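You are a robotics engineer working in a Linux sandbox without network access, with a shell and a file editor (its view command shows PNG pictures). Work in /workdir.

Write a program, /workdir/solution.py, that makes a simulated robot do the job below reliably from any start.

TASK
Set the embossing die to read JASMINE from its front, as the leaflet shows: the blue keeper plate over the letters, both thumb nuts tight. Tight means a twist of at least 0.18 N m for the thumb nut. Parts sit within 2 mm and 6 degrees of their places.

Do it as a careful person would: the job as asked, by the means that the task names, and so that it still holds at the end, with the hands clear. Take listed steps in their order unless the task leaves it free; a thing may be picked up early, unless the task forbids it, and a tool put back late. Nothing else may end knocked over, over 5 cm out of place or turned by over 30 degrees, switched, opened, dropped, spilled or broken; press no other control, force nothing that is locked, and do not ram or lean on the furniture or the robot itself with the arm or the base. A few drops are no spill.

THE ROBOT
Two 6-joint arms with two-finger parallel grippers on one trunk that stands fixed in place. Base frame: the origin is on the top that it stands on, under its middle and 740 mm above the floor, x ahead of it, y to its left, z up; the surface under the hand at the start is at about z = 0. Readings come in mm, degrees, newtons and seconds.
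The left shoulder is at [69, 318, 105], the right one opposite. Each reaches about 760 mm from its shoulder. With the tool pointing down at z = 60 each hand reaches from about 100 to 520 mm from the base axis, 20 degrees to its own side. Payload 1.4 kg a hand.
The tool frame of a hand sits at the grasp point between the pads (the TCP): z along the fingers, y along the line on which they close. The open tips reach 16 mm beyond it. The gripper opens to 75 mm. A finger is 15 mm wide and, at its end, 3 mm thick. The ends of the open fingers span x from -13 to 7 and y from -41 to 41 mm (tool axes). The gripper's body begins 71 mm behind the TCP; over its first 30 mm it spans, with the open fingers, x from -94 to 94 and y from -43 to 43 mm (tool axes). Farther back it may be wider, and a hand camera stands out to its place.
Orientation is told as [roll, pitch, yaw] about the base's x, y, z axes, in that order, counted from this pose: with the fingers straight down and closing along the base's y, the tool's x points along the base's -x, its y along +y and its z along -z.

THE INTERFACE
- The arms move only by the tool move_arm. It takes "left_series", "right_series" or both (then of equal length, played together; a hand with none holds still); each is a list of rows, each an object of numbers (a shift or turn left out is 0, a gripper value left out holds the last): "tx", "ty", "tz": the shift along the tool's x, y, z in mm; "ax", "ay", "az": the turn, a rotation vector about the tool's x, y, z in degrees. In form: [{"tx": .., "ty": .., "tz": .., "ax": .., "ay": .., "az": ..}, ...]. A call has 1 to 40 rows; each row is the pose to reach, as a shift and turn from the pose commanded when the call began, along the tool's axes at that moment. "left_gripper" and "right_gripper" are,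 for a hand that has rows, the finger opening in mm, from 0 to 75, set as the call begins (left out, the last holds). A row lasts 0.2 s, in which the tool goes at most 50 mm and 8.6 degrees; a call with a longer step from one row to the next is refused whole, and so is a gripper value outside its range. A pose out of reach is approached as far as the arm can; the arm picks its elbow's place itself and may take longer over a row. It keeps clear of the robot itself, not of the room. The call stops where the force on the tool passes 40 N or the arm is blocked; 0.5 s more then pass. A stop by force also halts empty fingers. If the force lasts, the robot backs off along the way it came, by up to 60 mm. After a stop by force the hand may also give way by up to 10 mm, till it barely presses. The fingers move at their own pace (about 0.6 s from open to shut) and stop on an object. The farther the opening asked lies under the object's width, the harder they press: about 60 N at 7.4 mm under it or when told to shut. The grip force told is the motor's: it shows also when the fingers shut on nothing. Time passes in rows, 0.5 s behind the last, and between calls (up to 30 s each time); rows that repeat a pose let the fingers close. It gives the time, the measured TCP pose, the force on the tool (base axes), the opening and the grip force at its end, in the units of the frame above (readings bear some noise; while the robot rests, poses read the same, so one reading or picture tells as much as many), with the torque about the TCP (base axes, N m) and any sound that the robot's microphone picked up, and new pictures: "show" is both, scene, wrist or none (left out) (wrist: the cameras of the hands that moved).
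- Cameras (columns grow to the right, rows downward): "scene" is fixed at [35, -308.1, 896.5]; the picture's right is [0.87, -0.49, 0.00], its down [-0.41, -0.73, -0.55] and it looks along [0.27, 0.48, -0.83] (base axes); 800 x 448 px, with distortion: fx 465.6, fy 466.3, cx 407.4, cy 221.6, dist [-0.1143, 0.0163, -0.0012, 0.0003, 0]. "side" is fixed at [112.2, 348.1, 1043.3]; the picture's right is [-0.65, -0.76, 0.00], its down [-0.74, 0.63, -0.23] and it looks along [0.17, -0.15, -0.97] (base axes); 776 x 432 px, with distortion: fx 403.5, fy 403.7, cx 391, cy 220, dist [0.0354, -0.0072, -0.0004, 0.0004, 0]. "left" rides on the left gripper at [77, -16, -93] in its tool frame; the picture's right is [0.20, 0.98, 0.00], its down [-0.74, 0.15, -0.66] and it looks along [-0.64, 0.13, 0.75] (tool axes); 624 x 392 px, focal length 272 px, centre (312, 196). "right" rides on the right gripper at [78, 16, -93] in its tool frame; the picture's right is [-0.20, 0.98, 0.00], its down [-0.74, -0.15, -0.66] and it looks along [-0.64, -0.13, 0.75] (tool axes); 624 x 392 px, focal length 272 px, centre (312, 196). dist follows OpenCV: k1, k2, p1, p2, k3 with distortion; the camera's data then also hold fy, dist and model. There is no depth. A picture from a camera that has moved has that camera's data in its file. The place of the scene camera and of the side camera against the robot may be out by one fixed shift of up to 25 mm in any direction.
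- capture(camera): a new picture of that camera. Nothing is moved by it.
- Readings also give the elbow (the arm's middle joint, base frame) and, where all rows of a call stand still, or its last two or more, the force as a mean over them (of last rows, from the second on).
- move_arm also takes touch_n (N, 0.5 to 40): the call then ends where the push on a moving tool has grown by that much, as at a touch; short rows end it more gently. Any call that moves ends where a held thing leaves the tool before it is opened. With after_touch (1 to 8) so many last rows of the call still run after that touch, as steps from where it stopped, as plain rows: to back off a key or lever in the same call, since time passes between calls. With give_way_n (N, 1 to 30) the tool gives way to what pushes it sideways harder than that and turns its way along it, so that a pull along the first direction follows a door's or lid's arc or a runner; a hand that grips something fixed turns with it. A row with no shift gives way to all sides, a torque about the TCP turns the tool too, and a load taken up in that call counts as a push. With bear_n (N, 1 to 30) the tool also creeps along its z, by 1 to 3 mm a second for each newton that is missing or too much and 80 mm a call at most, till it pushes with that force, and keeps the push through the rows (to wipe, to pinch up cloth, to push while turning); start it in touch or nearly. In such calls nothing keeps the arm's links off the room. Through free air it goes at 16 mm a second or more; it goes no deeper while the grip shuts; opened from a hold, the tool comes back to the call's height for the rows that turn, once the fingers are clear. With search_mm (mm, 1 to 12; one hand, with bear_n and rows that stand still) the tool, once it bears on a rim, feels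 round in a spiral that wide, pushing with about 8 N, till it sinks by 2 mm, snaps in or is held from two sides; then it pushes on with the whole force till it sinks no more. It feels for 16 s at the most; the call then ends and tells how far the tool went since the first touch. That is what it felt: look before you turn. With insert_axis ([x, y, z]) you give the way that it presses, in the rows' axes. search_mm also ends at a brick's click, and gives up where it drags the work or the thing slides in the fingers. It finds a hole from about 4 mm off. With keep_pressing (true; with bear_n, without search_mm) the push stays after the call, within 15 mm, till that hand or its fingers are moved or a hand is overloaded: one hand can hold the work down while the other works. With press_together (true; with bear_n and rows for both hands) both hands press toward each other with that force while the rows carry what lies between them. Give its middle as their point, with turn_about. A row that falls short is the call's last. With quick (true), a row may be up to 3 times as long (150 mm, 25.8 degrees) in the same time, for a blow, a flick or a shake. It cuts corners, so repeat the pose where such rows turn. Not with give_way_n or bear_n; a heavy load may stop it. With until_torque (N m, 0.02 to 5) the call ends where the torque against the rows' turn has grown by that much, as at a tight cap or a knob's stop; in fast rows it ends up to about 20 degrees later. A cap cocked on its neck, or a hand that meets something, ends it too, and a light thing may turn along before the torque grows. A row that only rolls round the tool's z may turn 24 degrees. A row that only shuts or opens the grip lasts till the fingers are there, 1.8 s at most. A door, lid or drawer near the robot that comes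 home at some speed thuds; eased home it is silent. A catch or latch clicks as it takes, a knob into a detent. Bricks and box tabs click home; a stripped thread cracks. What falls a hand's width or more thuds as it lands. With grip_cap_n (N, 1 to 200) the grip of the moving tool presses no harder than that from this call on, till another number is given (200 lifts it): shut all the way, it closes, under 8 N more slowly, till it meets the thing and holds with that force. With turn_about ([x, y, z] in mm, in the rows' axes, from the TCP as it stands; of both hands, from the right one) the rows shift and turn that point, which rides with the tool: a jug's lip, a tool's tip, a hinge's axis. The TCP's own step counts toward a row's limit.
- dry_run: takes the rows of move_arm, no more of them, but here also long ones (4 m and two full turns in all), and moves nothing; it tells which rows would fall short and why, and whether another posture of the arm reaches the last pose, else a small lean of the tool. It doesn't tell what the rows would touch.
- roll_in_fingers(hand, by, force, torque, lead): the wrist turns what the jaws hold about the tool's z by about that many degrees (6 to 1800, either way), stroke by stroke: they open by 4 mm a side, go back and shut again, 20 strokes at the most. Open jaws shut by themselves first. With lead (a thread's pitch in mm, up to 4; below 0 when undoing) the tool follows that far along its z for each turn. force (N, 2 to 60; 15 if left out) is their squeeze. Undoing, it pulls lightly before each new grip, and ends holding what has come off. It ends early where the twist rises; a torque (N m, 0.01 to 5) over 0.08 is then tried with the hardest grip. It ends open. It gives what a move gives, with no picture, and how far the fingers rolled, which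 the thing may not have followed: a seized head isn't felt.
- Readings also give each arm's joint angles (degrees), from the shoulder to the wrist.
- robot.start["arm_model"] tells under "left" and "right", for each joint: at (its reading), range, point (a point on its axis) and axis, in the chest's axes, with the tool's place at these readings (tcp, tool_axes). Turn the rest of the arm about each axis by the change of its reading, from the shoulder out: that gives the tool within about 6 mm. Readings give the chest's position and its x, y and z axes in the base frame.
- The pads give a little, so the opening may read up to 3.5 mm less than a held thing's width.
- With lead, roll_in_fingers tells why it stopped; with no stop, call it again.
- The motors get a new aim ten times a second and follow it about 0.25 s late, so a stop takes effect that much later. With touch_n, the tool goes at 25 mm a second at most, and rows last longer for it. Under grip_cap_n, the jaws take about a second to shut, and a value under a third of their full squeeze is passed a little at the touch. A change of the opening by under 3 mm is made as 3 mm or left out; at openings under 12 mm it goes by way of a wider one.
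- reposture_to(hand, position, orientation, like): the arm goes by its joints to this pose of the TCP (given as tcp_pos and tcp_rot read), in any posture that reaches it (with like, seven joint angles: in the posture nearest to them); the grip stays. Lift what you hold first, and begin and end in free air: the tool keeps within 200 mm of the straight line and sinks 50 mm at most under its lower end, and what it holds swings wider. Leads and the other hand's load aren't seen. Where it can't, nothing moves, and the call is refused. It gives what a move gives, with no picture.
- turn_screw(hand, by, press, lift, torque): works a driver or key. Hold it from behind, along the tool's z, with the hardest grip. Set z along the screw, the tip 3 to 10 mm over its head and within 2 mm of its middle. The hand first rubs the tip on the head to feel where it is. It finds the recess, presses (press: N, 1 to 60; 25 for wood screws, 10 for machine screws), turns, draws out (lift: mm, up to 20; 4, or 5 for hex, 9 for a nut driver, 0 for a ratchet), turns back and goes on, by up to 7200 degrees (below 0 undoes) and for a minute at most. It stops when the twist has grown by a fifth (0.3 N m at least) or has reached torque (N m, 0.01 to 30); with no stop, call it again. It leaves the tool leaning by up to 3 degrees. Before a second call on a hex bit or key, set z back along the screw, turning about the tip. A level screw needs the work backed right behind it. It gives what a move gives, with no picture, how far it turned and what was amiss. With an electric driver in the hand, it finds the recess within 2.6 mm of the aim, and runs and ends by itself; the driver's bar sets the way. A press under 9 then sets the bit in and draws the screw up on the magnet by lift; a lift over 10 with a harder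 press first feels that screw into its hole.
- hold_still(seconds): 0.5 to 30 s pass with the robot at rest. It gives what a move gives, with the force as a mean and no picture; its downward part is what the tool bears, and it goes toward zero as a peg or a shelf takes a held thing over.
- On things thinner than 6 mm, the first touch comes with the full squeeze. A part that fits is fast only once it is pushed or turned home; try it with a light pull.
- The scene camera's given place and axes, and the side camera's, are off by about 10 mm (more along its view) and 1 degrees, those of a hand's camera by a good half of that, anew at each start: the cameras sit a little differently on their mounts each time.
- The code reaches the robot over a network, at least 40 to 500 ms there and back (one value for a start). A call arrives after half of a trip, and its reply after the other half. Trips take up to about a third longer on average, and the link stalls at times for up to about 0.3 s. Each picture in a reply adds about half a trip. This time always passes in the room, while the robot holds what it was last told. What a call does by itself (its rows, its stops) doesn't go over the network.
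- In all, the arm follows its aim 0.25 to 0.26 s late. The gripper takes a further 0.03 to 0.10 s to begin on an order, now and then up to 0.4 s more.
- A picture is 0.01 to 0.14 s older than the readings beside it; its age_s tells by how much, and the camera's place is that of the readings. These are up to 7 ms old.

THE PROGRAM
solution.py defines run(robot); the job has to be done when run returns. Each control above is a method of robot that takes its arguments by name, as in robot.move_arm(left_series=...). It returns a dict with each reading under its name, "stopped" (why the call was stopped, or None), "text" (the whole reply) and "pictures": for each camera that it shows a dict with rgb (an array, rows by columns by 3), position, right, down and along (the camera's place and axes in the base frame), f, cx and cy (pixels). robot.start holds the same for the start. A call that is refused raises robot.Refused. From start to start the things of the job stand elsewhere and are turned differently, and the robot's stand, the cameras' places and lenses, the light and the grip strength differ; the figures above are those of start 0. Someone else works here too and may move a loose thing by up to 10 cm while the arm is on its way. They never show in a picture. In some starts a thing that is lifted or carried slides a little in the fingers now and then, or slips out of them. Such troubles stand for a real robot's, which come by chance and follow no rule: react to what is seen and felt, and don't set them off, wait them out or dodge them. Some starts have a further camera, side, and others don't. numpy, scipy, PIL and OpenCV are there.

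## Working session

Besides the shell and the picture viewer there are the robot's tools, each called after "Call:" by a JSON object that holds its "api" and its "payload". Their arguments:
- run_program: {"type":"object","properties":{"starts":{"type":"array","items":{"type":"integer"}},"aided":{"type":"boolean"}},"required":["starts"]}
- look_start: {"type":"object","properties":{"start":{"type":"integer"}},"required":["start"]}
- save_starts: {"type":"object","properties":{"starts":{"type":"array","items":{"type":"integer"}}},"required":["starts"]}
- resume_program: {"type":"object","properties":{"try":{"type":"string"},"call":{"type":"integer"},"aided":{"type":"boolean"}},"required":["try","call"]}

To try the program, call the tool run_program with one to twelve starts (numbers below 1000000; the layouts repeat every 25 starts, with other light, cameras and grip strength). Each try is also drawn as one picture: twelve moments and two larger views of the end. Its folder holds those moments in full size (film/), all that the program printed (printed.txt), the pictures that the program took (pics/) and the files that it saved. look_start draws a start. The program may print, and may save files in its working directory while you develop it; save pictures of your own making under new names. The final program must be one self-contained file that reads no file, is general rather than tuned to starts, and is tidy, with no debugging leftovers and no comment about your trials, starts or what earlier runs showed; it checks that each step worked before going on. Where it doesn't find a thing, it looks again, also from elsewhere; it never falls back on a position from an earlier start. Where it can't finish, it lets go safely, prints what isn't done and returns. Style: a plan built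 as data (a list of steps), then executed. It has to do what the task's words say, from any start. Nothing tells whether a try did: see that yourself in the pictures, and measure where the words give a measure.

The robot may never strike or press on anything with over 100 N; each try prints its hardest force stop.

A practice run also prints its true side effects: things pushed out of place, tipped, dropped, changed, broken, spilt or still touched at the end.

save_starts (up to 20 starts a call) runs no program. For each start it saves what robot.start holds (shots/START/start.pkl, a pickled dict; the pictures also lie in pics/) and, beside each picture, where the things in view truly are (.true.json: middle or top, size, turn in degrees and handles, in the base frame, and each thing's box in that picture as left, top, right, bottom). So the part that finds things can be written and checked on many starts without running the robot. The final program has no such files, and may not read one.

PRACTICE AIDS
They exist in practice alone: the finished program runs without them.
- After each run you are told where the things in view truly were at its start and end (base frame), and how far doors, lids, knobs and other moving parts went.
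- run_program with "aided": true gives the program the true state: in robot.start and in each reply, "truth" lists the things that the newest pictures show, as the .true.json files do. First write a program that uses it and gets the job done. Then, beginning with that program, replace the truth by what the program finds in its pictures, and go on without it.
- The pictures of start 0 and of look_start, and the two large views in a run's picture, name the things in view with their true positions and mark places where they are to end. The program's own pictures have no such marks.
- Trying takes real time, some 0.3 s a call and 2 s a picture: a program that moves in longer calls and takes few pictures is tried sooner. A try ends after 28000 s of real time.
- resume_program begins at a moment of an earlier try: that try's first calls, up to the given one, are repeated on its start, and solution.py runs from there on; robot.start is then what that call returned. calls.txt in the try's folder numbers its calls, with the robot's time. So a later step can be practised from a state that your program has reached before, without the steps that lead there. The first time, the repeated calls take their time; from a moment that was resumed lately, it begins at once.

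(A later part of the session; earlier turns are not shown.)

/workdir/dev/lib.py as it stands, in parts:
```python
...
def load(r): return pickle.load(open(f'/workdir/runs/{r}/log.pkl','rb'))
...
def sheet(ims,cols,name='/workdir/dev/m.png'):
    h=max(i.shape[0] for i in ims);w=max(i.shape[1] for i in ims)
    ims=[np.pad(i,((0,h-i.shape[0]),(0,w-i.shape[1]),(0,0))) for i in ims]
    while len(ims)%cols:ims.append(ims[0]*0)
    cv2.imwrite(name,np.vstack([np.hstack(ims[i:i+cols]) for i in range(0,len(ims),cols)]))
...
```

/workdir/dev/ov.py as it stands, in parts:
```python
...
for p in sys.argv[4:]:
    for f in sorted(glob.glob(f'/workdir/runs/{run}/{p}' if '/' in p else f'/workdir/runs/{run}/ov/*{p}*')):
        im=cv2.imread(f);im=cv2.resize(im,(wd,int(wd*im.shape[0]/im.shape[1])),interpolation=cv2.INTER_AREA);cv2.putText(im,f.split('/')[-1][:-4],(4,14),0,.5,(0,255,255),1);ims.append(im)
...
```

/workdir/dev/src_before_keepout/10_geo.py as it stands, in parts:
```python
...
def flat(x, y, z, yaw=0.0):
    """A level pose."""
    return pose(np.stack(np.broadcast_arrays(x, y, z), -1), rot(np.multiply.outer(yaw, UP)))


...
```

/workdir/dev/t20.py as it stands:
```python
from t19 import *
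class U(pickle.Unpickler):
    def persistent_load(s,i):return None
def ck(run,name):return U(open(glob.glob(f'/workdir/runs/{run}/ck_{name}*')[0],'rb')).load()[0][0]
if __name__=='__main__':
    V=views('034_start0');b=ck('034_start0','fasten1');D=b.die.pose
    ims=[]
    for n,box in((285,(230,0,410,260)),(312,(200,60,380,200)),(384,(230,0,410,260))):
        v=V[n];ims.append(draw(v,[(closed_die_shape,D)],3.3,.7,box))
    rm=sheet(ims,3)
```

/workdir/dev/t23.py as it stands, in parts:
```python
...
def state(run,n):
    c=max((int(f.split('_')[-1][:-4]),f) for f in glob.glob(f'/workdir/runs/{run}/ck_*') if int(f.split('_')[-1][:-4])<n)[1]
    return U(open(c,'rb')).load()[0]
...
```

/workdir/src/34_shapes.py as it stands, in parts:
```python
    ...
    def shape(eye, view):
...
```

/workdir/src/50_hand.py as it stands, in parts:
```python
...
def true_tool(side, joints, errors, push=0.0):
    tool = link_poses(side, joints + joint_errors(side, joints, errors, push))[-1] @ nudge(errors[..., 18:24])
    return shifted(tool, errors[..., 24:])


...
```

View /workdir/dev/m.png

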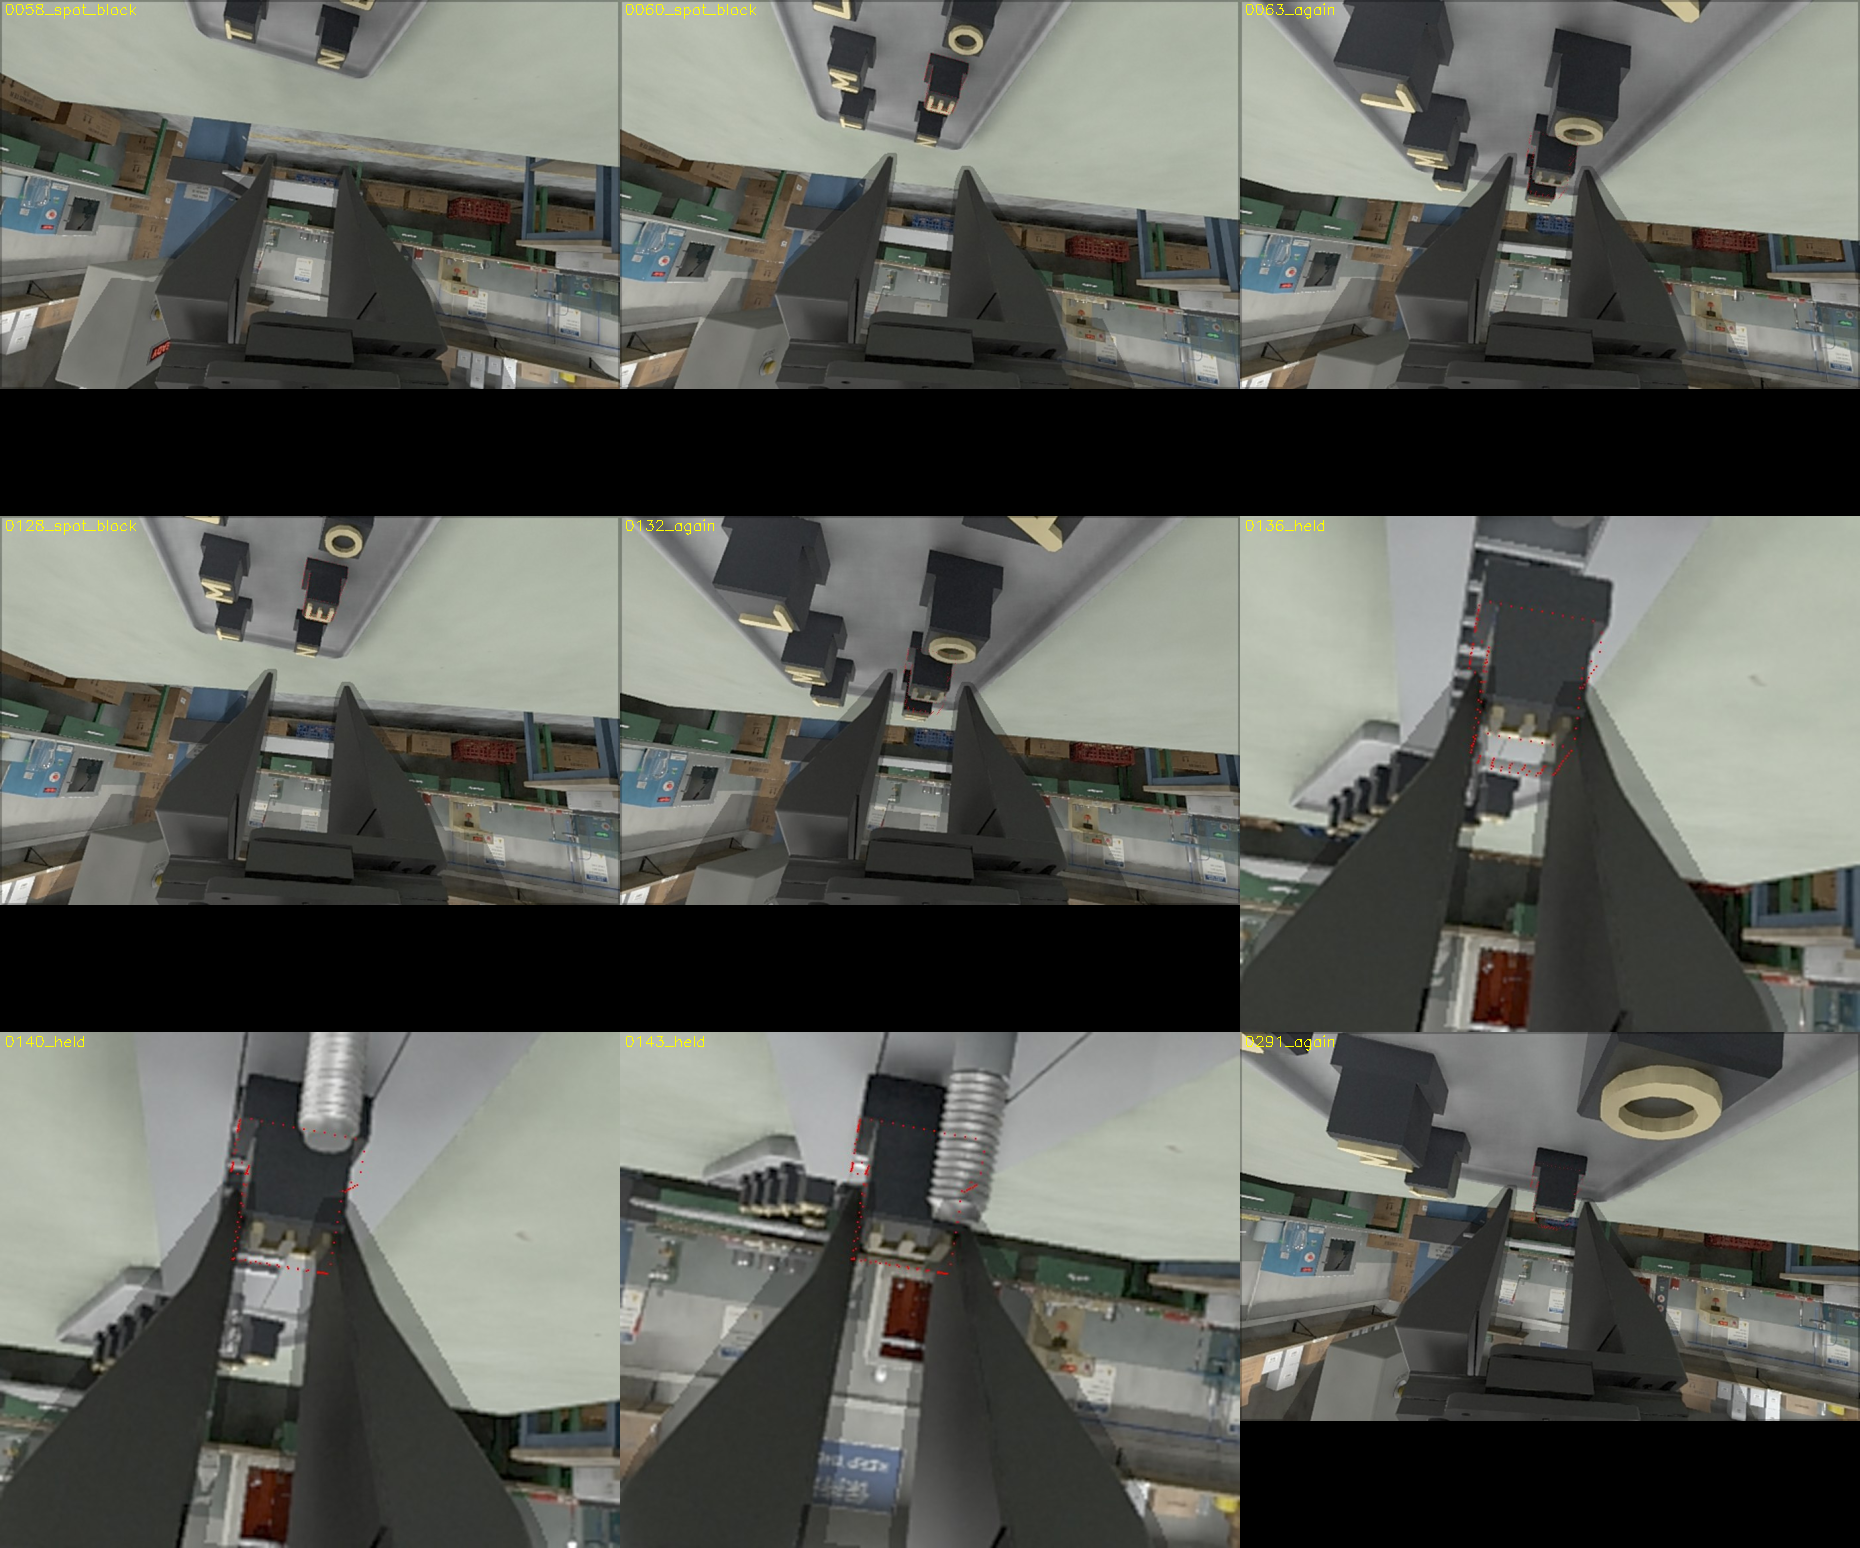

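```bash
cd /workdir/dev; cat > t60.py <<'E'
from t19 import *
import sys
run=sys.argv[1];ims=[]
for p in sys.argv[2:]:
    f=sorted(glob.glob(f'/workdir/runs/{run}/ov/*{p}*'))[0];im=cv2.imread(f)
    h,w=im.shape[:2];c=im[int(h*.05):int(h*.58),int(w*.36):int(w*.64)]
    c=cv2.resize(c,None,fx=2,fy=2,interpolation=cv2.INTER_CUBIC);cv2.putText(c,p,(4,14),0,.5,(0,255,255),1);ims.append(c)
sheet(ims,3)
E
rm -f m.png; python3 t60.py 047_start31 0060_spot 0063_again 0080_again 0128_spot 0132_again 0291_again; cat ../src/32_edges.py; grep -n "def block_shape" -A32 ../src/34_shapes.py
```

```text
# ---------------------------------------------------------------- fitting a shape's edges to a picture

LIGHT, GREEN, BLUE, BRASS, ANY = range(5)
CUES = np.array([[0.3, 0.45, 0.25, 0], [-0.6, 1.7, -1.1, 0], [-1, 0, 1, 0], [0.75, 0.15, -0.9, 0.8], [0.3, 0.45, 0.25, 0]])


def edge(a, b, side, cue=LIGHT, step=2.5, weight=1.0):
    """Samples of a straight edge: point, tangent, the way in which the cue rises, cue and weight."""
    a, b = np.array(a, float), np.array(b, float)
    length = norm(b - a)
    count = max(1, int((length - 1.5) / step))
    samples = np.tile([*(a + b) / 2, *(b - a) / length, *side, cue, weight], (count, 1))
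    samples[:, :3] += (np.arange(count) - (count - 1) / 2)[:, None] * step * samples[:, 3:6]
    return samples


def rectangle(x0, x1, y0, y1, z, outward, cue=LIGHT, step=2.5, weight=1.0):
    """The four edges of a level rectangle; the cue rises outward (1) or inward (-1)."""
    corners = [(x0, y0, z), (x1, y0, z), (x1, y1, z), (x0, y1, z)]
    sides = outward * np.array([(0, -1, 0), (1, 0, 0), (0, 1, 0), (-1, 0, 0)])
    return np.vstack([edge(corners[k], corners[(k + 1) % 4], sides[k], cue, step, weight) for k in range(4)])


def circle(x, radius, z, outward, cue, count=24, weight=1.0):
    angles = np.arange(count) * 2 * np.pi / count
    return np.array([[x + radius * c, radius * s, z, -s, c, 0, outward * c, outward * s, 0, cue, weight]
                     for c, s in zip(np.cos(angles), np.sin(angles))])


def flanks(x, radius, z0, z1, eye, outward, cue, step=2.0, weight=1.0):
    """The two outlines of an upright cylinder, seen from eye."""
    toward = np.arctan2(eye[1], eye[0] - x)
    spread = np.arccos(min(1.0, radius / max(np.hypot(eye[1], eye[0] - x), 1e-6)))
    ways = [np.array([np.cos(toward + s * spread), np.sin(toward + s * spread), 0]) for s in (-1, 1)]
    return np.vstack([edge(radius * w + (x, 0, z0), radius * w + (x, 0, z1), outward * w, cue, step, weight)
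                      for w in ways])


def behind_boxes(points, eye, boxes, margin=-0.05):
    """Which points are hidden from the eye by boxes (x0, x1, y0, y1, z0, z1)."""
    boxes = np.asarray(boxes, float).reshape(-1, 3, 2)
    rays = eye - points
    rays = np.where(np.abs(rays) < 1e-9, 1e-9, rays)[:, None]
    a, b = (boxes[:, :, 0] - margin - points[:, None]) / rays, (boxes[:, :, 1] + margin - points[:, None]) / rays
    enter, leave = np.minimum(a, b).max(-1), np.maximum(a, b).min(-1)
    return ((enter < leave) & (leave > 0) & (enter < 1)).any(1)


def seek_edges(view, samples, reach):
    """For edge samples in the camera's axes: the pixels where the edge truly lies, its normals there,
    how plain it is, and how many pixels long a millimetre of it is."""
    at = view.pixels(samples[:, :3])
    along = 10 * (view.pixels(samples[:, :3] + 0.1 * samples[:, 3:6]) - at)
    lengths = np.linalg.norm(along, axis=1) + 1e-12
    along /= lengths[:, None]
    normals = along[:, ::-1] * (1, -1)
    rising = ((view.pixels(samples[:, :3] + 0.1 * samples[:, 6:9]) - at) * normals).sum(1)
    normals *= np.where(rising < 0, -1, 1)[:, None]
    offsets = np.arange(-int(2 * reach) - 2, int(2 * reach) + 3) / 2
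    lines = at[:, None] + offsets[None, :, None] * normals[:, None]
    colours = sum(view.sample(view.soft, lines + shift * along[:, None]) for shift in (-1.5, -0.5, 0.5, 1.5)) / 4
    cues = samples[:, 9].astype(int)
    profiles = (colours * CUES[cues][:, None]).sum(-1)
    slopes = (profiles[:, 2:] - profiles[:, :-2]) / (colours[..., :3].mean((1, 2))[:, None] + 25)
    slopes[cues == ANY] = np.abs(slopes[cues == ANY])
    offsets = offsets[2:-2]
    before, middle, after = slopes[:, :-2], slopes[:, 1:-1], slopes[:, 2:]
    peaks = np.where((middle >= before) & (middle > after), np.maximum(middle, 0), 0)
    pick = np.argmax(np.sqrt(peaks) * np.exp(-0.5 * (offsets / reach) ** 2), 1)
    rows = np.arange(len(pick))
    a, b, c = before[rows, pick], middle[rows, pick], after[rows, pick]
    distance = offsets[pick] + 0.25 * np.clip((a - c) / np.minimum(a - 2 * b + c, -1e-9), -1, 1)
    return at + normals * distance[:, None], normals, peaks[rows, pick], lengths


def edge_strength(view, samples, shifts):
    """How plainly edge samples in the base frame show after each of these shifts."""
    at = samples[:, :3] + shifts[:, None]
    high, low = (view.sample(view.soft, view.project(at + s * samples[:, 6:9])) for s in (1.3, -1.3))
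    rise = ((high - low) * CUES[samples[:, 9].astype(int)]).sum(-1) / (high + low + 50)[..., :3].mean(-1)
    rise = np.where(samples[:, 9] == ANY, np.abs(rise), rise)
    return ((np.clip(10 * rise, -1, 1) - 0.3) * samples[:, 10] * view.looks("clear", at)).sum(1)


def placed(samples, p):
    result = samples.copy()
    result[:, :3] = apply(p, samples[:, :3])
    result[:, 3:6], result[:, 6:9] = samples[:, 3:6] @ p[:3, :3].T, samples[:, 6:9] @ p[:3, :3].T
    return result


class Fit:
    """A fitted pose with its information matrix (shift and turn about its origin, base axes),
    the share of edge samples that agree, and their number."""

    def __init__(self, where, information, share, count):
        self.pose, self.information, self.share, self.count = where, information, share, count

    def merit(self):
        return self.count * (2 - 1 / max(self.share, 0.05)) if self.count else -np.inf


def fit(views, shape, guess, spread, reaches=(7, 5, 3.5, 2.5, 2), hidden=None, noise=0.5, start=(0, 0, 0)):
    """Move a shape onto its edges in the views, starting at a point of its guessed pose. shape(eye, view) gives
    the edge samples seen from eye, spread tells how far off the guess may be, hidden(points, eye) what is hidden."""
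    prior = np.diag(1 / np.asarray(spread, float) ** 2) if np.ndim(spread) == 1 else spread
    where, information, agree = guess @ pose(start), np.zeros((6, 6)), np.zeros(0)
    for reach in reaches:
        found = []
        for view in views:
            eye = view.camera[:3, 3]
            samples = shape(apply(inverse(where), eye), view)
            points = apply(where, samples[:, :3])
            keep = view.looks("clear", points) > 0.99
            if hidden is not None:
                keep &= ~hidden(points, eye)
            if keep.sum() > 3:
                samples = samples[keep]
                targets, normals, plain, lengths = seek_edges(view, placed(samples, inverse(view.camera) @ where), reach)
                found.append((view, samples[:, :3], targets, normals, samples[:, 10] * ramp(plain, 0.012, 0.06), lengths))
        if not found:
            break
        weights, lengths = (np.concatenate([f[k] for f in found]) for k in (4, 5))
        for _ in range(4):
            misses, slopes = [], []
            for view, points, targets, across, _, _ in found:
                points = apply(where, points)
                at = view.project(points)
                misses.append(((targets - at) * across).sum(1))
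                slope = np.stack([((view.project(points + 0.01 * axis) - at) * across).sum(1) * 100
                                  for axis in np.eye(3)], 1)
                slopes.append(np.c_[slope, np.radians(np.cross(points - where[:3, 3], slope))])
            misses, slopes = np.concatenate(misses), np.vstack(slopes)
            trust = weights * np.minimum(lengths / 1.5, 1.5) / (1 + (misses / (0.1 + 0.22 * reach)) ** 2) ** 1.5 / noise ** 2
            information = slopes.T @ (slopes * trust[:, None])
            step = np.linalg.solve(information + prior, slopes.T @ (trust * misses) + prior @ gap(where, guess))
            where = moved(where, step)
        agree = (np.abs(misses) < 0.8) & (weights > 0.1)
    return Fit(where, information, float(agree.mean()) if len(agree) else 0.0, int(agree.sum()))


92:def block_shape(letter=None, outline=LIGHT):
93-    corners = list(zip(BLOCK_SECTION, BLOCK_SECTION[1:] + BLOCK_SECTION[:1]))
94-    normals = [np.array([0, z1 - z0, y0 - y1]) / np.hypot(z1 - z0, y1 - y0) for (y0, z0), (y1, z1) in corners]
95-
96-    def shape(eye, view):
97-        parts = []
98-        for k, ((y0, z0), (y1, z1)) in enumerate(corners):
99-            seen, seen_before = (normals[n] @ (eye - (0, y0, z0)) > 0 for n in (k, k - 1))
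100-            if seen and seen_before:
101-                parts.append(edge((-8, y0, z0), (8, y0, z0), normals[k] - normals[k - 1], ANY, 2, 0.4))
102-            elif seen != seen_before and k not in (3, 6):
103-                parts.append(edge((-8, y0, z0), (8, y0, z0), normals[k - 1 if seen else k], outline, 2))
104-            for x in (-8, 8):
105-                end_seen = x * eye[0] > 64
106-                if seen != end_seen:
107-                    parts.append(edge((x, y0, z0), (x, y1, z1), normals[k] if end_seen else (x / 8, 0, 0), outline, 2))
108-                elif seen:
109-                    parts.append(edge((x, y0, z0), (x, y1, z1), normals[k] - (x / 8, 0, 0), ANY, 2, 0.3))
110-        samples = np.vstack(parts)
111-        samples = samples[~behind_boxes(samples[:, :3], eye, BLOCK_BOXES + [(-4.5, 4.5, -6, 6, 26.5, LETTER_TOP)])]
112-        return np.vstack([samples, letter_edges(letter, eye)]) if letter and eye[2] > 40 else samples
113-    return shape
114-
115-
116-# The keeper plate and the thumb nut: origin in the middle of the underside.
117-PLATE_HALF, PLATE_TOP, WINDOW_HALF, PLATE_HOLE = (123.6, 23.4), 7.9, (69.6, 10.3), 4.3
118-PLATE_BOXES = [(-123.6, 123.6, -23.4, -10.3, 0, 7.9), (-123.6, 123.6, 10.3, 23.4, 0, 7.9),
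119-               (-123.6, -69.6, -11, 11, 0, 7.9), (69.6, 123.6, -11, 11, 0, 7.9)]
120-NUT_RADIUS, NUT_HUB, NUT_TOP, NUT_HOLE, HUB_RADIUS = 14.15, 6.75, 17.75, 4.0, 8.9
121-
122-
123-def plate_shape(eye, view):
124-    parts = []
```

View /workdir/dev/m.png

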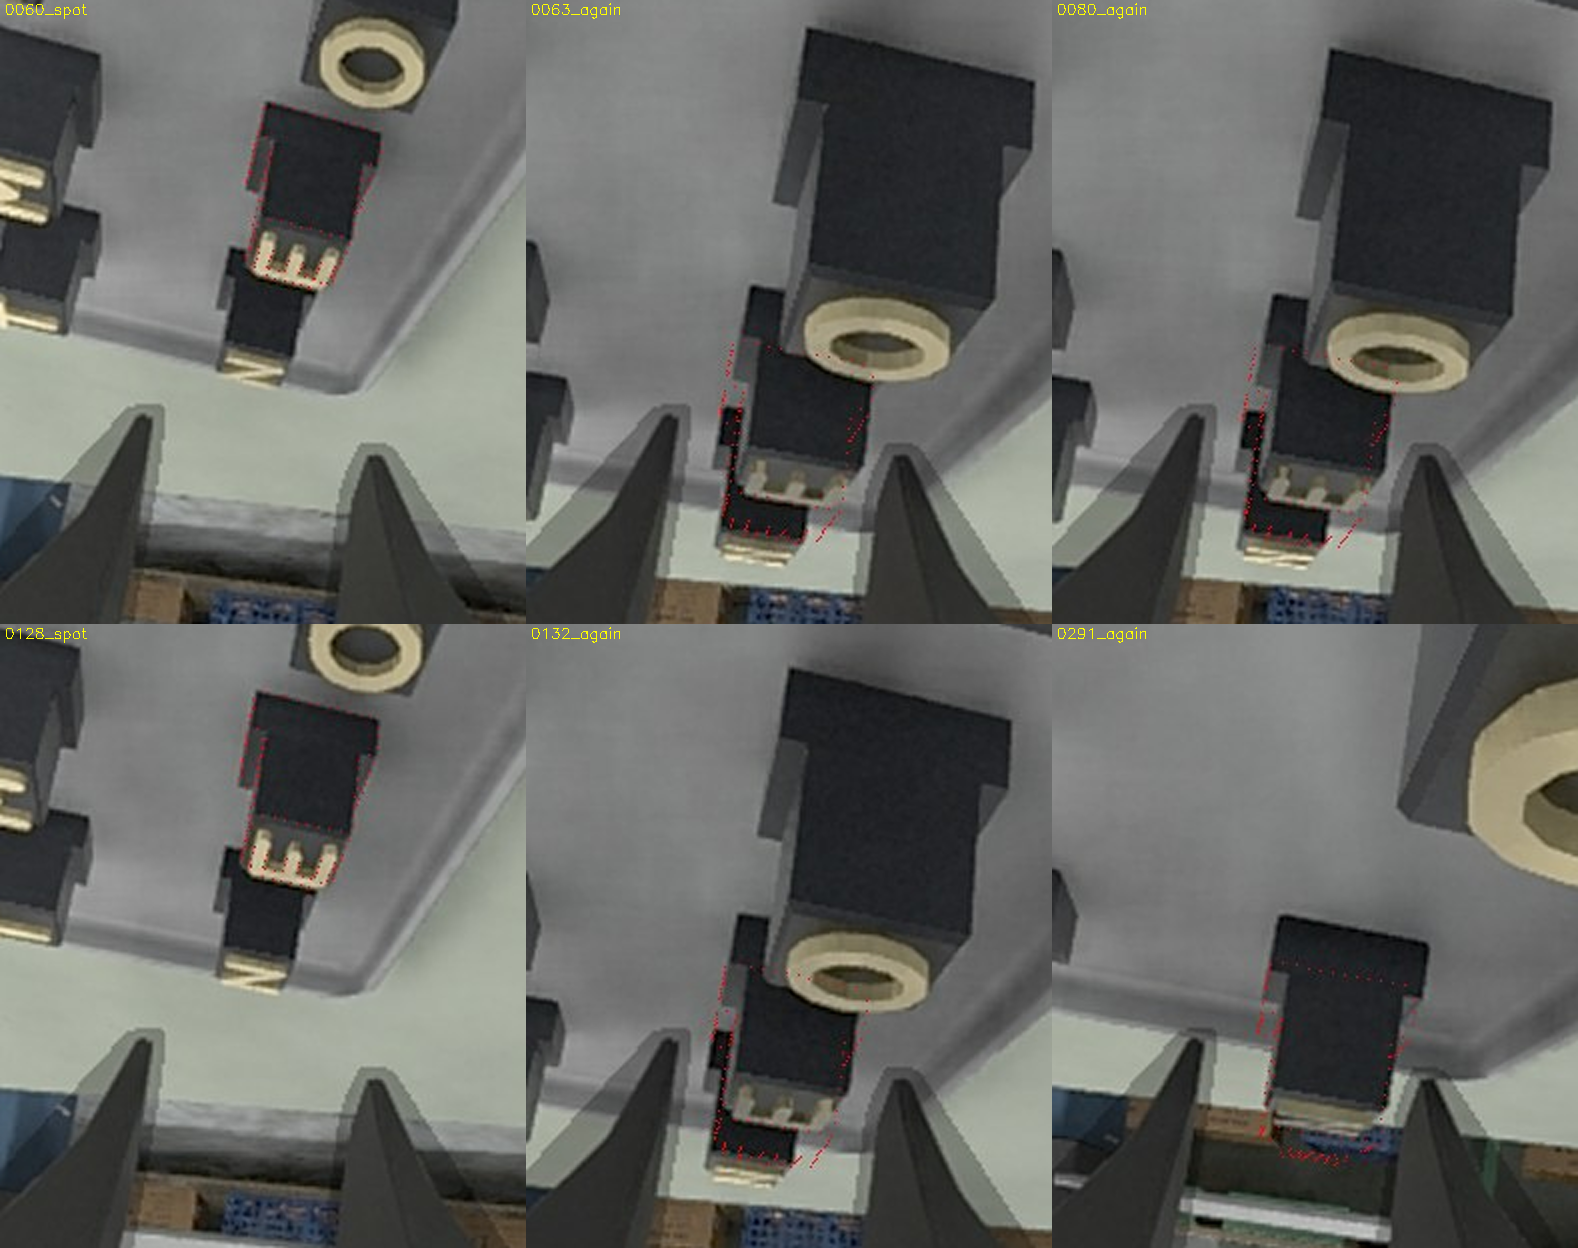

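```bash
cd /workdir/dev; cat > t61.py <<'E'
from t23 import *
import sys
np.set_printoptions(precision=1,suppress=True,linewidth=200)
run=sys.argv[1]
for n in map(int,sys.argv[2:]):
    b,step=state(run,n);c=b.calibration
    print(step,len(c.sightings),c.die);e=b.hands[0].errors;print(e[:6],e[6:12],e[12:18],e[18:24],e[24:])
h=b.hands[0]
for s in c.sightings:
    if s[0] is h:
        T=true_tool(h.side,s[1],h.errors,s[2])@s[4];ref=flat(*c.die[:2],DIE_TOP,c.die[2]) if s[3] else s[5]
        g=gap(ref,T);print(s[1].round(),'die' if s[3] else '   ',T[:3,3].round(),g, round(float(((s[6]@g)**2).sum()),1))
E
python3 t61.py 047_start31 57 281 446 | cut -c1-200 | head -70; cat ../src/20_arm.py; grep -m3 -n "die" ../runs/047_start31/printed.txt; python3 - <<'E'
import pickle
LOG,STATE=pickle.load(open('/workdir/runs/047_start31/log.pkl','rb'))
print(type(STATE), list(STATE)[:10] if hasattr(STATE,'__iter__') else '')
E
```

```text
set the letter E 16 [326.9 215.2 222.5]
[ 1.6  0.1 -0.5 -4.9 -1.5 -2.5] [ 0.   0.1 -0.1 -0.   0.7 -0. ] [-0.2 -0.   0.1  0.  -0.  -0. ] [-0.4  0.6 -0.8 -0.7 -0.2  0. ] [-4.6 -0.8 -0. ]
set the letter N 31 [325.9 215.4 222.6]
[ 1.7 -0.6 -0.2 -4.9 -1.5 -2.2] [ 0.   0.6 -0.2  0.4  0.4  0. ] [-0.2 -0.   0.   0.  -0.1 -0. ] [-0.2  0.4 -0.2 -0.7 -0.4  0. ] [-4.8 -0.5  0.1]
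set the letter M 46 [325.9 215.5 222.6]
[ 1.6 -0.7 -0.1 -4.9 -1.5 -2.2] [ 0.   0.6 -0.2  0.4  0.4  0. ] [-0.2 -0.   0.   0.1 -0.1 -0. ] [-0.2  0.4 -0.4 -0.6 -0.4  0. ] [-4.8 -0.6  0. ]
[ -3.  -4. 105.  77.  75. 102.] die [326. 215.  24.] [-0.3 -0.9 -0.3  3.6  3.4 -0.1] 53.7
[  0.  -1. 103.  82.  80. 107.] die [325. 215.  24.] [-0.7 -0.7 -0.3  0.2  0.7 -0. ] 3.8
[   9.    4.  104.   79.   92. -110.] die [326. 216.  24.] [-0.1  0.2 -0.2 -0.3 -0.3 -0. ] 1.2
[ 59. -24. 129.  70. 126.  72.] die [326. 214.  25.] [ 0.5 -1.4  0.8 -0.4  0.1 -0.2] 8.5
[  7. -31. 139.  42.  87.  -4.] die [326. 216.  24.] [ 0.5  0.3 -0.1 -0.3 -0.2  0.1] 3.1
[ 24.  10. 104.  72.  91.  -3.] die [326. 216.  24.] [ 0.1  0.4  0.1 -0.5 -0.5  0. ] 5.8
[-12. -29. 131.  70.  58. -67.] die [325. 215.  24.] [-0.7 -0.6 -0.3 -0.5 -0.1 -0. ] 5.0
[ 42.  11.  91.  79.  77. 107.]     [241. -13.  15.] [-1.   1.1  1.   0.3  0.2  0.2] 0.2
[ 35. -13. 126.  70.  76. 100.]     [86. 83. -2.] [-0.   0.1 -2.5 -0.2 -0.6  0.3] 1.7
[ 35. -13. 126.  70.  77. 100.]     [178.  92.  -4.] [-0.2  0.8 -3.9  0.7 -0.3  0.3] 1.8
[-17.  60.  24.  68.  96.  13.]     [626. 462.   5.] [-1.   0.4  1.2  0.1  0.8  0.3] 1.8
[-17.  57.  26.  74.  94.  10.]     [624. 461.   6.] [-0.9  0.7  2.4 -0.2  0.5  0.3] 2.5
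[-17.  58.  32.  61.  96.  11.]     [622. 460.   5.] [-0.7 -0.5  0.9  0.2  0.6  0.1] 1.4
[-16.  61.  28.  68.  97.  13.]     [607. 457. -11.] [ -0.8   0.5 -15.4   0.9   1.3   0.2] 129.2
[-16.  55.  31.  72.  96.  13.]     [621. 460.   6.] [-1.3  1.2  1.8  0.2  0.5  0.3] 1.2
[-16.  59.  31.  63.  97.  12.]     [621. 460.   4.] [-0.4  0.9 -0.3  0.2  0.5  0.2] 0.4
[-16.  59.  27.  74.  96.  13.]     [623. 461.   5.] [-0.3  0.9  1.   0.3  0.3  0.2] 0.6
[ 41.  -6. 124.  64. 126.  86.] die [326. 215.  24.] [-0.3 -0.5  0.1 -0.1 -0.1 -0.1] 0.7
[ 41.  -5. 126.  59. 126.  86.] die [326. 215.  25.] [ 0.5 -0.9  0.6 -0.  -0.2 -0.1] 3.3
[ 52.   0. 127.  64. 142. 101.] die [326. 215.  24.] [-0.3 -0.4  0.1  0.1  0.1 -0.1] 0.7
[ 52.   0. 127.  64. 142. 100.] die [326. 215.  24.] [-0.4 -1.   0.3  0.1  0.2 -0.4] 3.0
[-41. -20. 133.  75.  76.  82.]     [239. 317.   2.] [-0.4 -0.   2.3  0.  -0.   0.1] 0.8
[-11. -17. 132.  65.  97.  50.]     [240. 318.  -0.] [-0.2  0.  -0.   0.1  0.1 -0. ] 0.1
[ 23.  -1. 117.  66.  98.  70.] die [326. 215.  24.] [ 0.2 -0.2  0.1 -0.2  0.  -0.1] 0.4
[ 23.  -1. 120.  63.  98.  69.] die [326. 216.  24.] [ 0.2  0.2 -0.4 -0.3  0.1  0.1] 1.9
[-17.  61.  21.  76.  92.   9.]     [669. 482.   4.] [ 0.1  0.5  0.  -0.3  0.4 -0. ] 0.0
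[-18.  50.  47.  52.  90.   1.]     [658. 479.   3.] [ 0.2  0.5 -1.3  0.1 -0.3 -0. ] 1.3
[-17.  60.  25.  64.  95.   9.]     [669. 481.   7.] [-0.3  0.3  2.6 -0.1  0.2 -0. ] 4.9
[-17.  56.  30.  67.  94.  12.]     [665. 481.   6.] [-0.3  0.3  2.1 -0.1  0.2 -0. ] 1.7
[-17.  62.  26.  56.  95.  10.]     [668. 483.   5.] [ 0.   0.4  0.7  0.2  0.5 -0. ] 1.0
[-18.  50.  48.  52.  90.   1.]     [658. 479.   3.] [-0.1  0.4 -1.4  0.2  0.  -0. ] 1.3
[-18.  54.  39.  56.  90.   1.]     [659. 479.   2.] [-0.1  0.4 -1.5 -0.3 -0.2 -0. ] 1.8
[-19.  54.  37.  56.  90.   1.]     [659. 479.   3.] [-0.3  0.3 -1.4 -0.2  0.   0. ] 1.4
[-18.  64.  16.  70.  92.   8.]     [662. 480.   2.] [-0.2  0.3 -1.7 -0.1  0.3  0. ] 1.5
[-45.  29.  80.  75.  76.  94.]     [417. 497.   1.] [-0.4  0.1  1.1 -0.1  0.4  0.1] 0.3
[-31.  34.  73.  70.  91.   2.]     [418. 499.  -1.] [-0.4 -0.2 -1.5 -0.1  0.1  0. ] 1.0
[ 19.  -0. 116.  66.  98.  66.] die [326. 215.  24.] [-0.1 -0.1 -0.1 -0.   0.2 -0. ] 0.3
[-9. 49. 45. 75. 96. 21.]     [553. 366.   3.] [-0.1 -0.1 -0.6  0.1  0.2  0. ] 0.2
[ 20.  -2. 117.  63. 105.  66.] die [326. 216.  24.] [-0.1  0.2 -0.3  0.1  0.3 -0. ] 0.4
[ 20.  -0. 119.  59. 105.  66.] die [326. 216.  24.] [ 0.   0.4 -0.2  0.1  0.3  0.1] 0.8
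# ---------------------------------------------------------------- the arms' geometry

SIDES = {"left": 1, "right": -1}
JOINT_LIMITS = np.array([[-148, 173], [-88, 118], [2, 175], [-88, 88], [2, 178], [-118, 118]], float)
JOINT_ZEROS = np.array([0, 0, 90, 0, 90, 0.0])
FLANGE = pose((131, 0, -44), np.array([[0, 0, 1], [0, 1, 0], [-1, 0, 0]]))


def joint_layout(side):
    """Where each joint sits on the link before it, and its axis."""
    s = SIDES[side]
    return (np.array([(60, 300 * s, 105), (20, 0, 0), (0, 0, 264), (245, 0, 60), (74, 0, 0), (35.3, 0, 0)]),
            np.array([(0, 0, -s), (0, 1, 0), (0, 1, 0), (0, 1, 0), (0, 0, s), (-s, 0, 0)], float))


def link_poses(side, joints):
    """The poses of the six links and of the tool."""
    places, axes = joint_layout(side)
    steps = pose(places, rot(axes * (joints - JOINT_ZEROS)[..., None]))
    links = list(itertools.accumulate(np.moveaxis(steps, -3, 0), np.matmul))
    return links + [links[-1] @ FLANGE]


def solve_joints(side, tool):
    """The joint angles, elbow up, for a pose of the tool; NaN where it is out of reach."""
    s, x, z = SIDES[side], tool[..., :3, 0], tool[..., :3, 2]
    wrist = tool[..., :3, 3] - 166.3 * z - 44 * x - joint_layout(side)[0][0]
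    swing = np.arctan2(wrist[..., 1], wrist[..., 0])
    outward = np.stack([np.cos(swing), np.sin(swing), 0 * swing], -1)
    yaw = np.arcsin(np.clip((z * np.cross(UP, outward)).sum(-1), -1, 1))
    pitch = np.arctan2(-z[..., 2], (z * outward).sum(-1))
    out = np.hypot(wrist[..., 0], wrist[..., 1]) - 20 - 74 * np.cos(pitch)
    up = wrist[..., 2] + 74 * np.sin(pitch)
    upper, fore = 264.0, np.hypot(245, 60)
    cosine = (out ** 2 + up ** 2 - upper ** 2 - fore ** 2) / (2 * upper * fore)
    bend = np.arccos(np.where(np.abs(cosine) <= 1, cosine, np.nan))
    shoulder = np.arctan2(out, up) - np.arctan2(fore * np.sin(bend), upper + fore * np.cos(bend))
    elbow = bend + np.arctan2(60, 245)
    back = np.sin(pitch)[..., None] * outward + np.cos(pitch)[..., None] * UP
    roll = np.arctan2((x * np.cross(back, z)).sum(-1), -(x * back).sum(-1))
    return np.degrees(np.stack([-s * swing, shoulder, elbow, pitch - shoulder - elbow + np.pi / 2,
                                np.pi / 2 + s * yaw, -s * roll], -1))


<class 'list'> [(0, 'left', None, array([[-9.99948216e-01, -5.32705788e-03, -8.67110752e-03,
         1.86200000e+02],
       [-5.23576446e-03,  9.99930984e-01, -1.05173299e-02,
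         6.22200000e+02],
       [ 8.72653550e-03, -1.04713854e-02, -9.99907095e-01,
         1.14200000e+02],
       [ 0.00000000e+00,  0.00000000e+00,  0.00000000e+00,
         1.00000000e+00]]), False, None, array([-0.1,  0. ,  0.5]), array([ 0.  ,  0.01, -0.01]), 75.0), (0, 'right', None, array([[-9.99901001e-01,  1.84275930e-03, -1.39496342e-02,
         3.97700000e+02],
       [ 1.74515824e-03,  9.99973938e-01,  7.00561766e-03,
        -2.96200000e+02],
       [ 1.39621803e-02,  6.98057979e-03, -9.99878157e-01,
         1.24300000e+02],
       [ 0.00000000e+00,  0.00000000e+00,  0.00000000e+00,
         1.00000000e+00]]), False, None, array([-0.6, -0.2, -0.5]), array([-0.02, -0.03, -0.03]), 75.0), (1, 'left', array([[-9.99948216e-01, -5.32705788e-03, -8.67110752e-03,
         1.86200000e+02],
       [-5.23576446e-03,  9.99930984e-01, -1.05173299e-02,
         6.22200000e+02],
       [ 8.72653550e-03, -1.04713854e-02, -9.99907095e-01,
         1.14200000e+02],
       [ 0.00000000e+00,  0.00000000e+00,  0.00000000e+00,
         1.00000000e+00]]), array([[-9.99948216e-01, -5.32705788e-03, -8.67110752e-03,
         1.86200000e+02],
       [-5.23576446e-03,  9.99930984e-01, -1.05173299e-02,
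         6.22200000e+02],
       [ 8.72653550e-03, -1.04713854e-02, -9.99907095e-01,
         1.14200000e+02],
       [ 0.00000000e+00,  0.00000000e+00,  0.00000000e+00,
         1.00000000e+00]]), False, None, array([-0.4, -0.4,  0.4]), array([-0.04, -0.01,  0.  ]), 75.0), (2, 'left', array([[-5.76514983e-01, -7.66366102e-01,  2.83396314e-01,
         2.18715237e+02],
       [-6.93029191e-01,  6.42357424e-01,  3.27242233e-01,
         4.85989195e+02],
       [-4.32829081e-01, -7.74186753e-03, -9.01442760e-01,
         1.80256268e+02],
       [ 0.00000000e+00,  0.00000000e+00,  0.00000000e+00,
         1.00000000e+00]]), array([[-5.78962998e-01, -7.66682009e-01,  2.77489719e-01,
         2.18200000e+02],
       [-6.92431977e-01,  6.42025090e-01,  3.29153068e-01,
         4.87600000e+02],
       [-4.30511097e-01, -1.57530770e-03, -9.02583910e-01,
         1.80400000e+02],
       [ 0.00000000e+00,  0.00000000e+00,  0.00000000e+00,
         1.00000000e+00]]), True, None, array([ 0.2,  0.5, -0.1]), array([0.03, 0.03, 0.01]), 75.0), (3, 'right', array([[-9.99901001e-01,  1.84275930e-03, -1.39496342e-02,
         3.97700000e+02],
       [ 1.74515824e-03,  9.99973938e-01,  7.00561766e-03,
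        -2.96200000e+02],
       [ 1.39621803e-02,  6.98057979e-03, -9.99878157e-01,
         1.24300000e+02],
       [ 0.00000000e+00,  0.00000000e+00,  0.00000000e+00,
         1.00000000e+00]]), array([[-9.99901001e-01,  1.84275930e-03, -1.39496342e-02,
         3.97800000e+02],
       [ 1.74515824e-03,  9.99973938e-01,  7.00561766e-03,
        -2.96000000e+02],
       [ 1.39621803e-02,  6.98057979e-03, -9.99878157e-01,
         1.24200000e+02],
       [ 0.00000000e+00,  0.00000000e+00,  0.00000000e+00,
         1.00000000e+00]]), False, None, array([-0.2, -0.9, -0.6]), array([ 0.01,  0.  , -0.01]), 75.0), (4, 'right', array([[-5.82389745e-01,  7.65676649e-01,  2.73059435e-01,
         2.15602990e+02],
       [ 6.88099682e-01,  6.43179083e-01, -3.35915905e-01,
        -4.88600681e+02],
       [-4.32829081e-01, -7.74186753e-03, -9.01442760e-01,
         1.80256268e+02],
       [ 0.00000000e+00,  0.00000000e+00,  0.00000000e+00,
         1.00000000e+00]]), array([[-5.90036277e-01,  7.60054208e-01,  2.72350497e-01,
         2.15900000e+02],
       [ 6.85980457e-01,  6.49828976e-01, -3.27342503e-01,
        -4.87000000e+02],
       [-4.25779292e-01, -6.31683318e-03, -9.04805002e-01,
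         1.80100000e+02],
       [ 0.00000000e+00,  0.00000000e+00,  0.00000000e+00,
         1.00000000e+00]]), True, None, array([ 1.2, -1.4,  2.2]), array([0.09, 0.02, 0.06]), 75.0), (7, 'left', array([[ 2.56121599e-01, -9.65056823e-01,  5.53809940e-02,
         3.37395473e+02],
       [-9.30622765e-01, -2.61666647e-01, -2.55874648e-01,
         2.30228926e+02],
       [ 2.61424934e-01,  1.39962101e-02, -9.65122329e-01,
         1.58922240e+02],
       [ 0.00000000e+00,  0.00000000e+00,  0.00000000e+00,
         1.00000000e+00]]), array([[ 2.53373350e-01, -9.65356262e-01,  6.23637202e-02,
         3.36600000e+02],
       [-9.32568856e-01, -2.60886346e-01, -2.49506798e-01,
         2.32200000e+02],
       [ 2.57132793e-01,  5.05991020e-03, -9.66362832e-01,
         1.59100000e+02],
       [ 0.00000000e+00,  0.00000000e+00,  0.00000000e+00,
         1.00000000e+00]]), True, None, array([-3.5,  1. , -2.5]), array([ 0.03, -0.02, -0.01]), 75.0), (8, 'left', array([[ 2.56121599e-01, -9.65056823e-01,  5.53809940e-02,
         3.37395473e+02],
       [-9.30622765e-01, -2.61666647e-01, -2.55874648e-01,
         2.30228926e+02],
       [ 2.61424934e-01,  1.39962101e-02, -9.65122329e-01,
         1.58922240e+02],
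       [ 0.00000000e+00,  0.00000000e+00,  0.00000000e+00,
         1.00000000e+00]]), array([[ 2.56745865e-01, -9.65041975e-01,  5.26834626e-02,
         3.36100000e+02],
       [-9.32109986e-01, -2.61655051e-01, -2.50414873e-01,
         2.31400000e+02],
       [ 2.55445758e-01,  1.51862017e-02, -9.66704114e-01,
         1.57900000e+02],
       [ 0.00000000e+00,  0.00000000e+00,  0.00000000e+00,
         1.00000000e+00]]), True, [-1.81, 0.69, -1.57], array([-1.8, -0.2, -0.8]), array([ 0.04, -0.03, -0.03]), 16.2), (9, 'left', array([[ 2.56121599e-01, -9.65056823e-01,  5.53809940e-02,
         3.37395473e+02],
       [-9.30622765e-01, -2.61666647e-01, -2.55874648e-01,
         2.30228926e+02],
       [ 2.61424934e-01,  1.39962101e-02, -9.65122329e-01,
         1.58922240e+02],
       [ 0.00000000e+00,  0.00000000e+00,  0.00000000e+00,
         1.00000000e+00]]), array([[ 2.56745865e-01, -9.65041975e-01,  5.26834626e-02,
         3.36100000e+02],
       [-9.32109986e-01, -2.61655051e-01, -2.50414873e-01,
         2.31400000e+02],
       [ 2.55445758e-01,  1.51862017e-02, -9.66704114e-01,
         1.57900000e+02],
       [ 0.00000000e+00,  0.00000000e+00,  0.00000000e+00,
         1.00000000e+00]]), True, [-1.52, 0.28, -1.0], array([-1. ,  0.8, -1.5]), array([ 0.05,  0.01, -0.03]), 16.2), (10, 'left', array([[ 2.56121599e-01, -9.65056823e-01,  5.53809940e-02,
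         3.37395473e+02],
       [-9.30622765e-01, -2.61666647e-01, -2.55874648e-01,
         2.30228926e+02],
       [ 2.61424934e-01,  1.39962101e-02, -9.65122329e-01,
         1.58922240e+02],
       [ 0.00000000e+00,  0.00000000e+00,  0.00000000e+00,
         1.00000000e+00]]), array([[ 2.56745865e-01, -9.64948555e-01,  5.43676975e-02,
         3.36100000e+02],
       [-9.32109986e-01, -2.62091709e-01, -2.49957818e-01,
         2.31300000e+02],
       [ 2.55445758e-01,  1.34989625e-02, -9.66729147e-01,
         1.57900000e+02],
       [ 0.00000000e+00,  0.00000000e+00,  0.00000000e+00,
         1.00000000e+00]]), True, [-0.68, 0.74, -0.77], array([-0.6,  0.4, -0.8]), array([ 0.01, -0.01, -0.04]), 75.0)]
```

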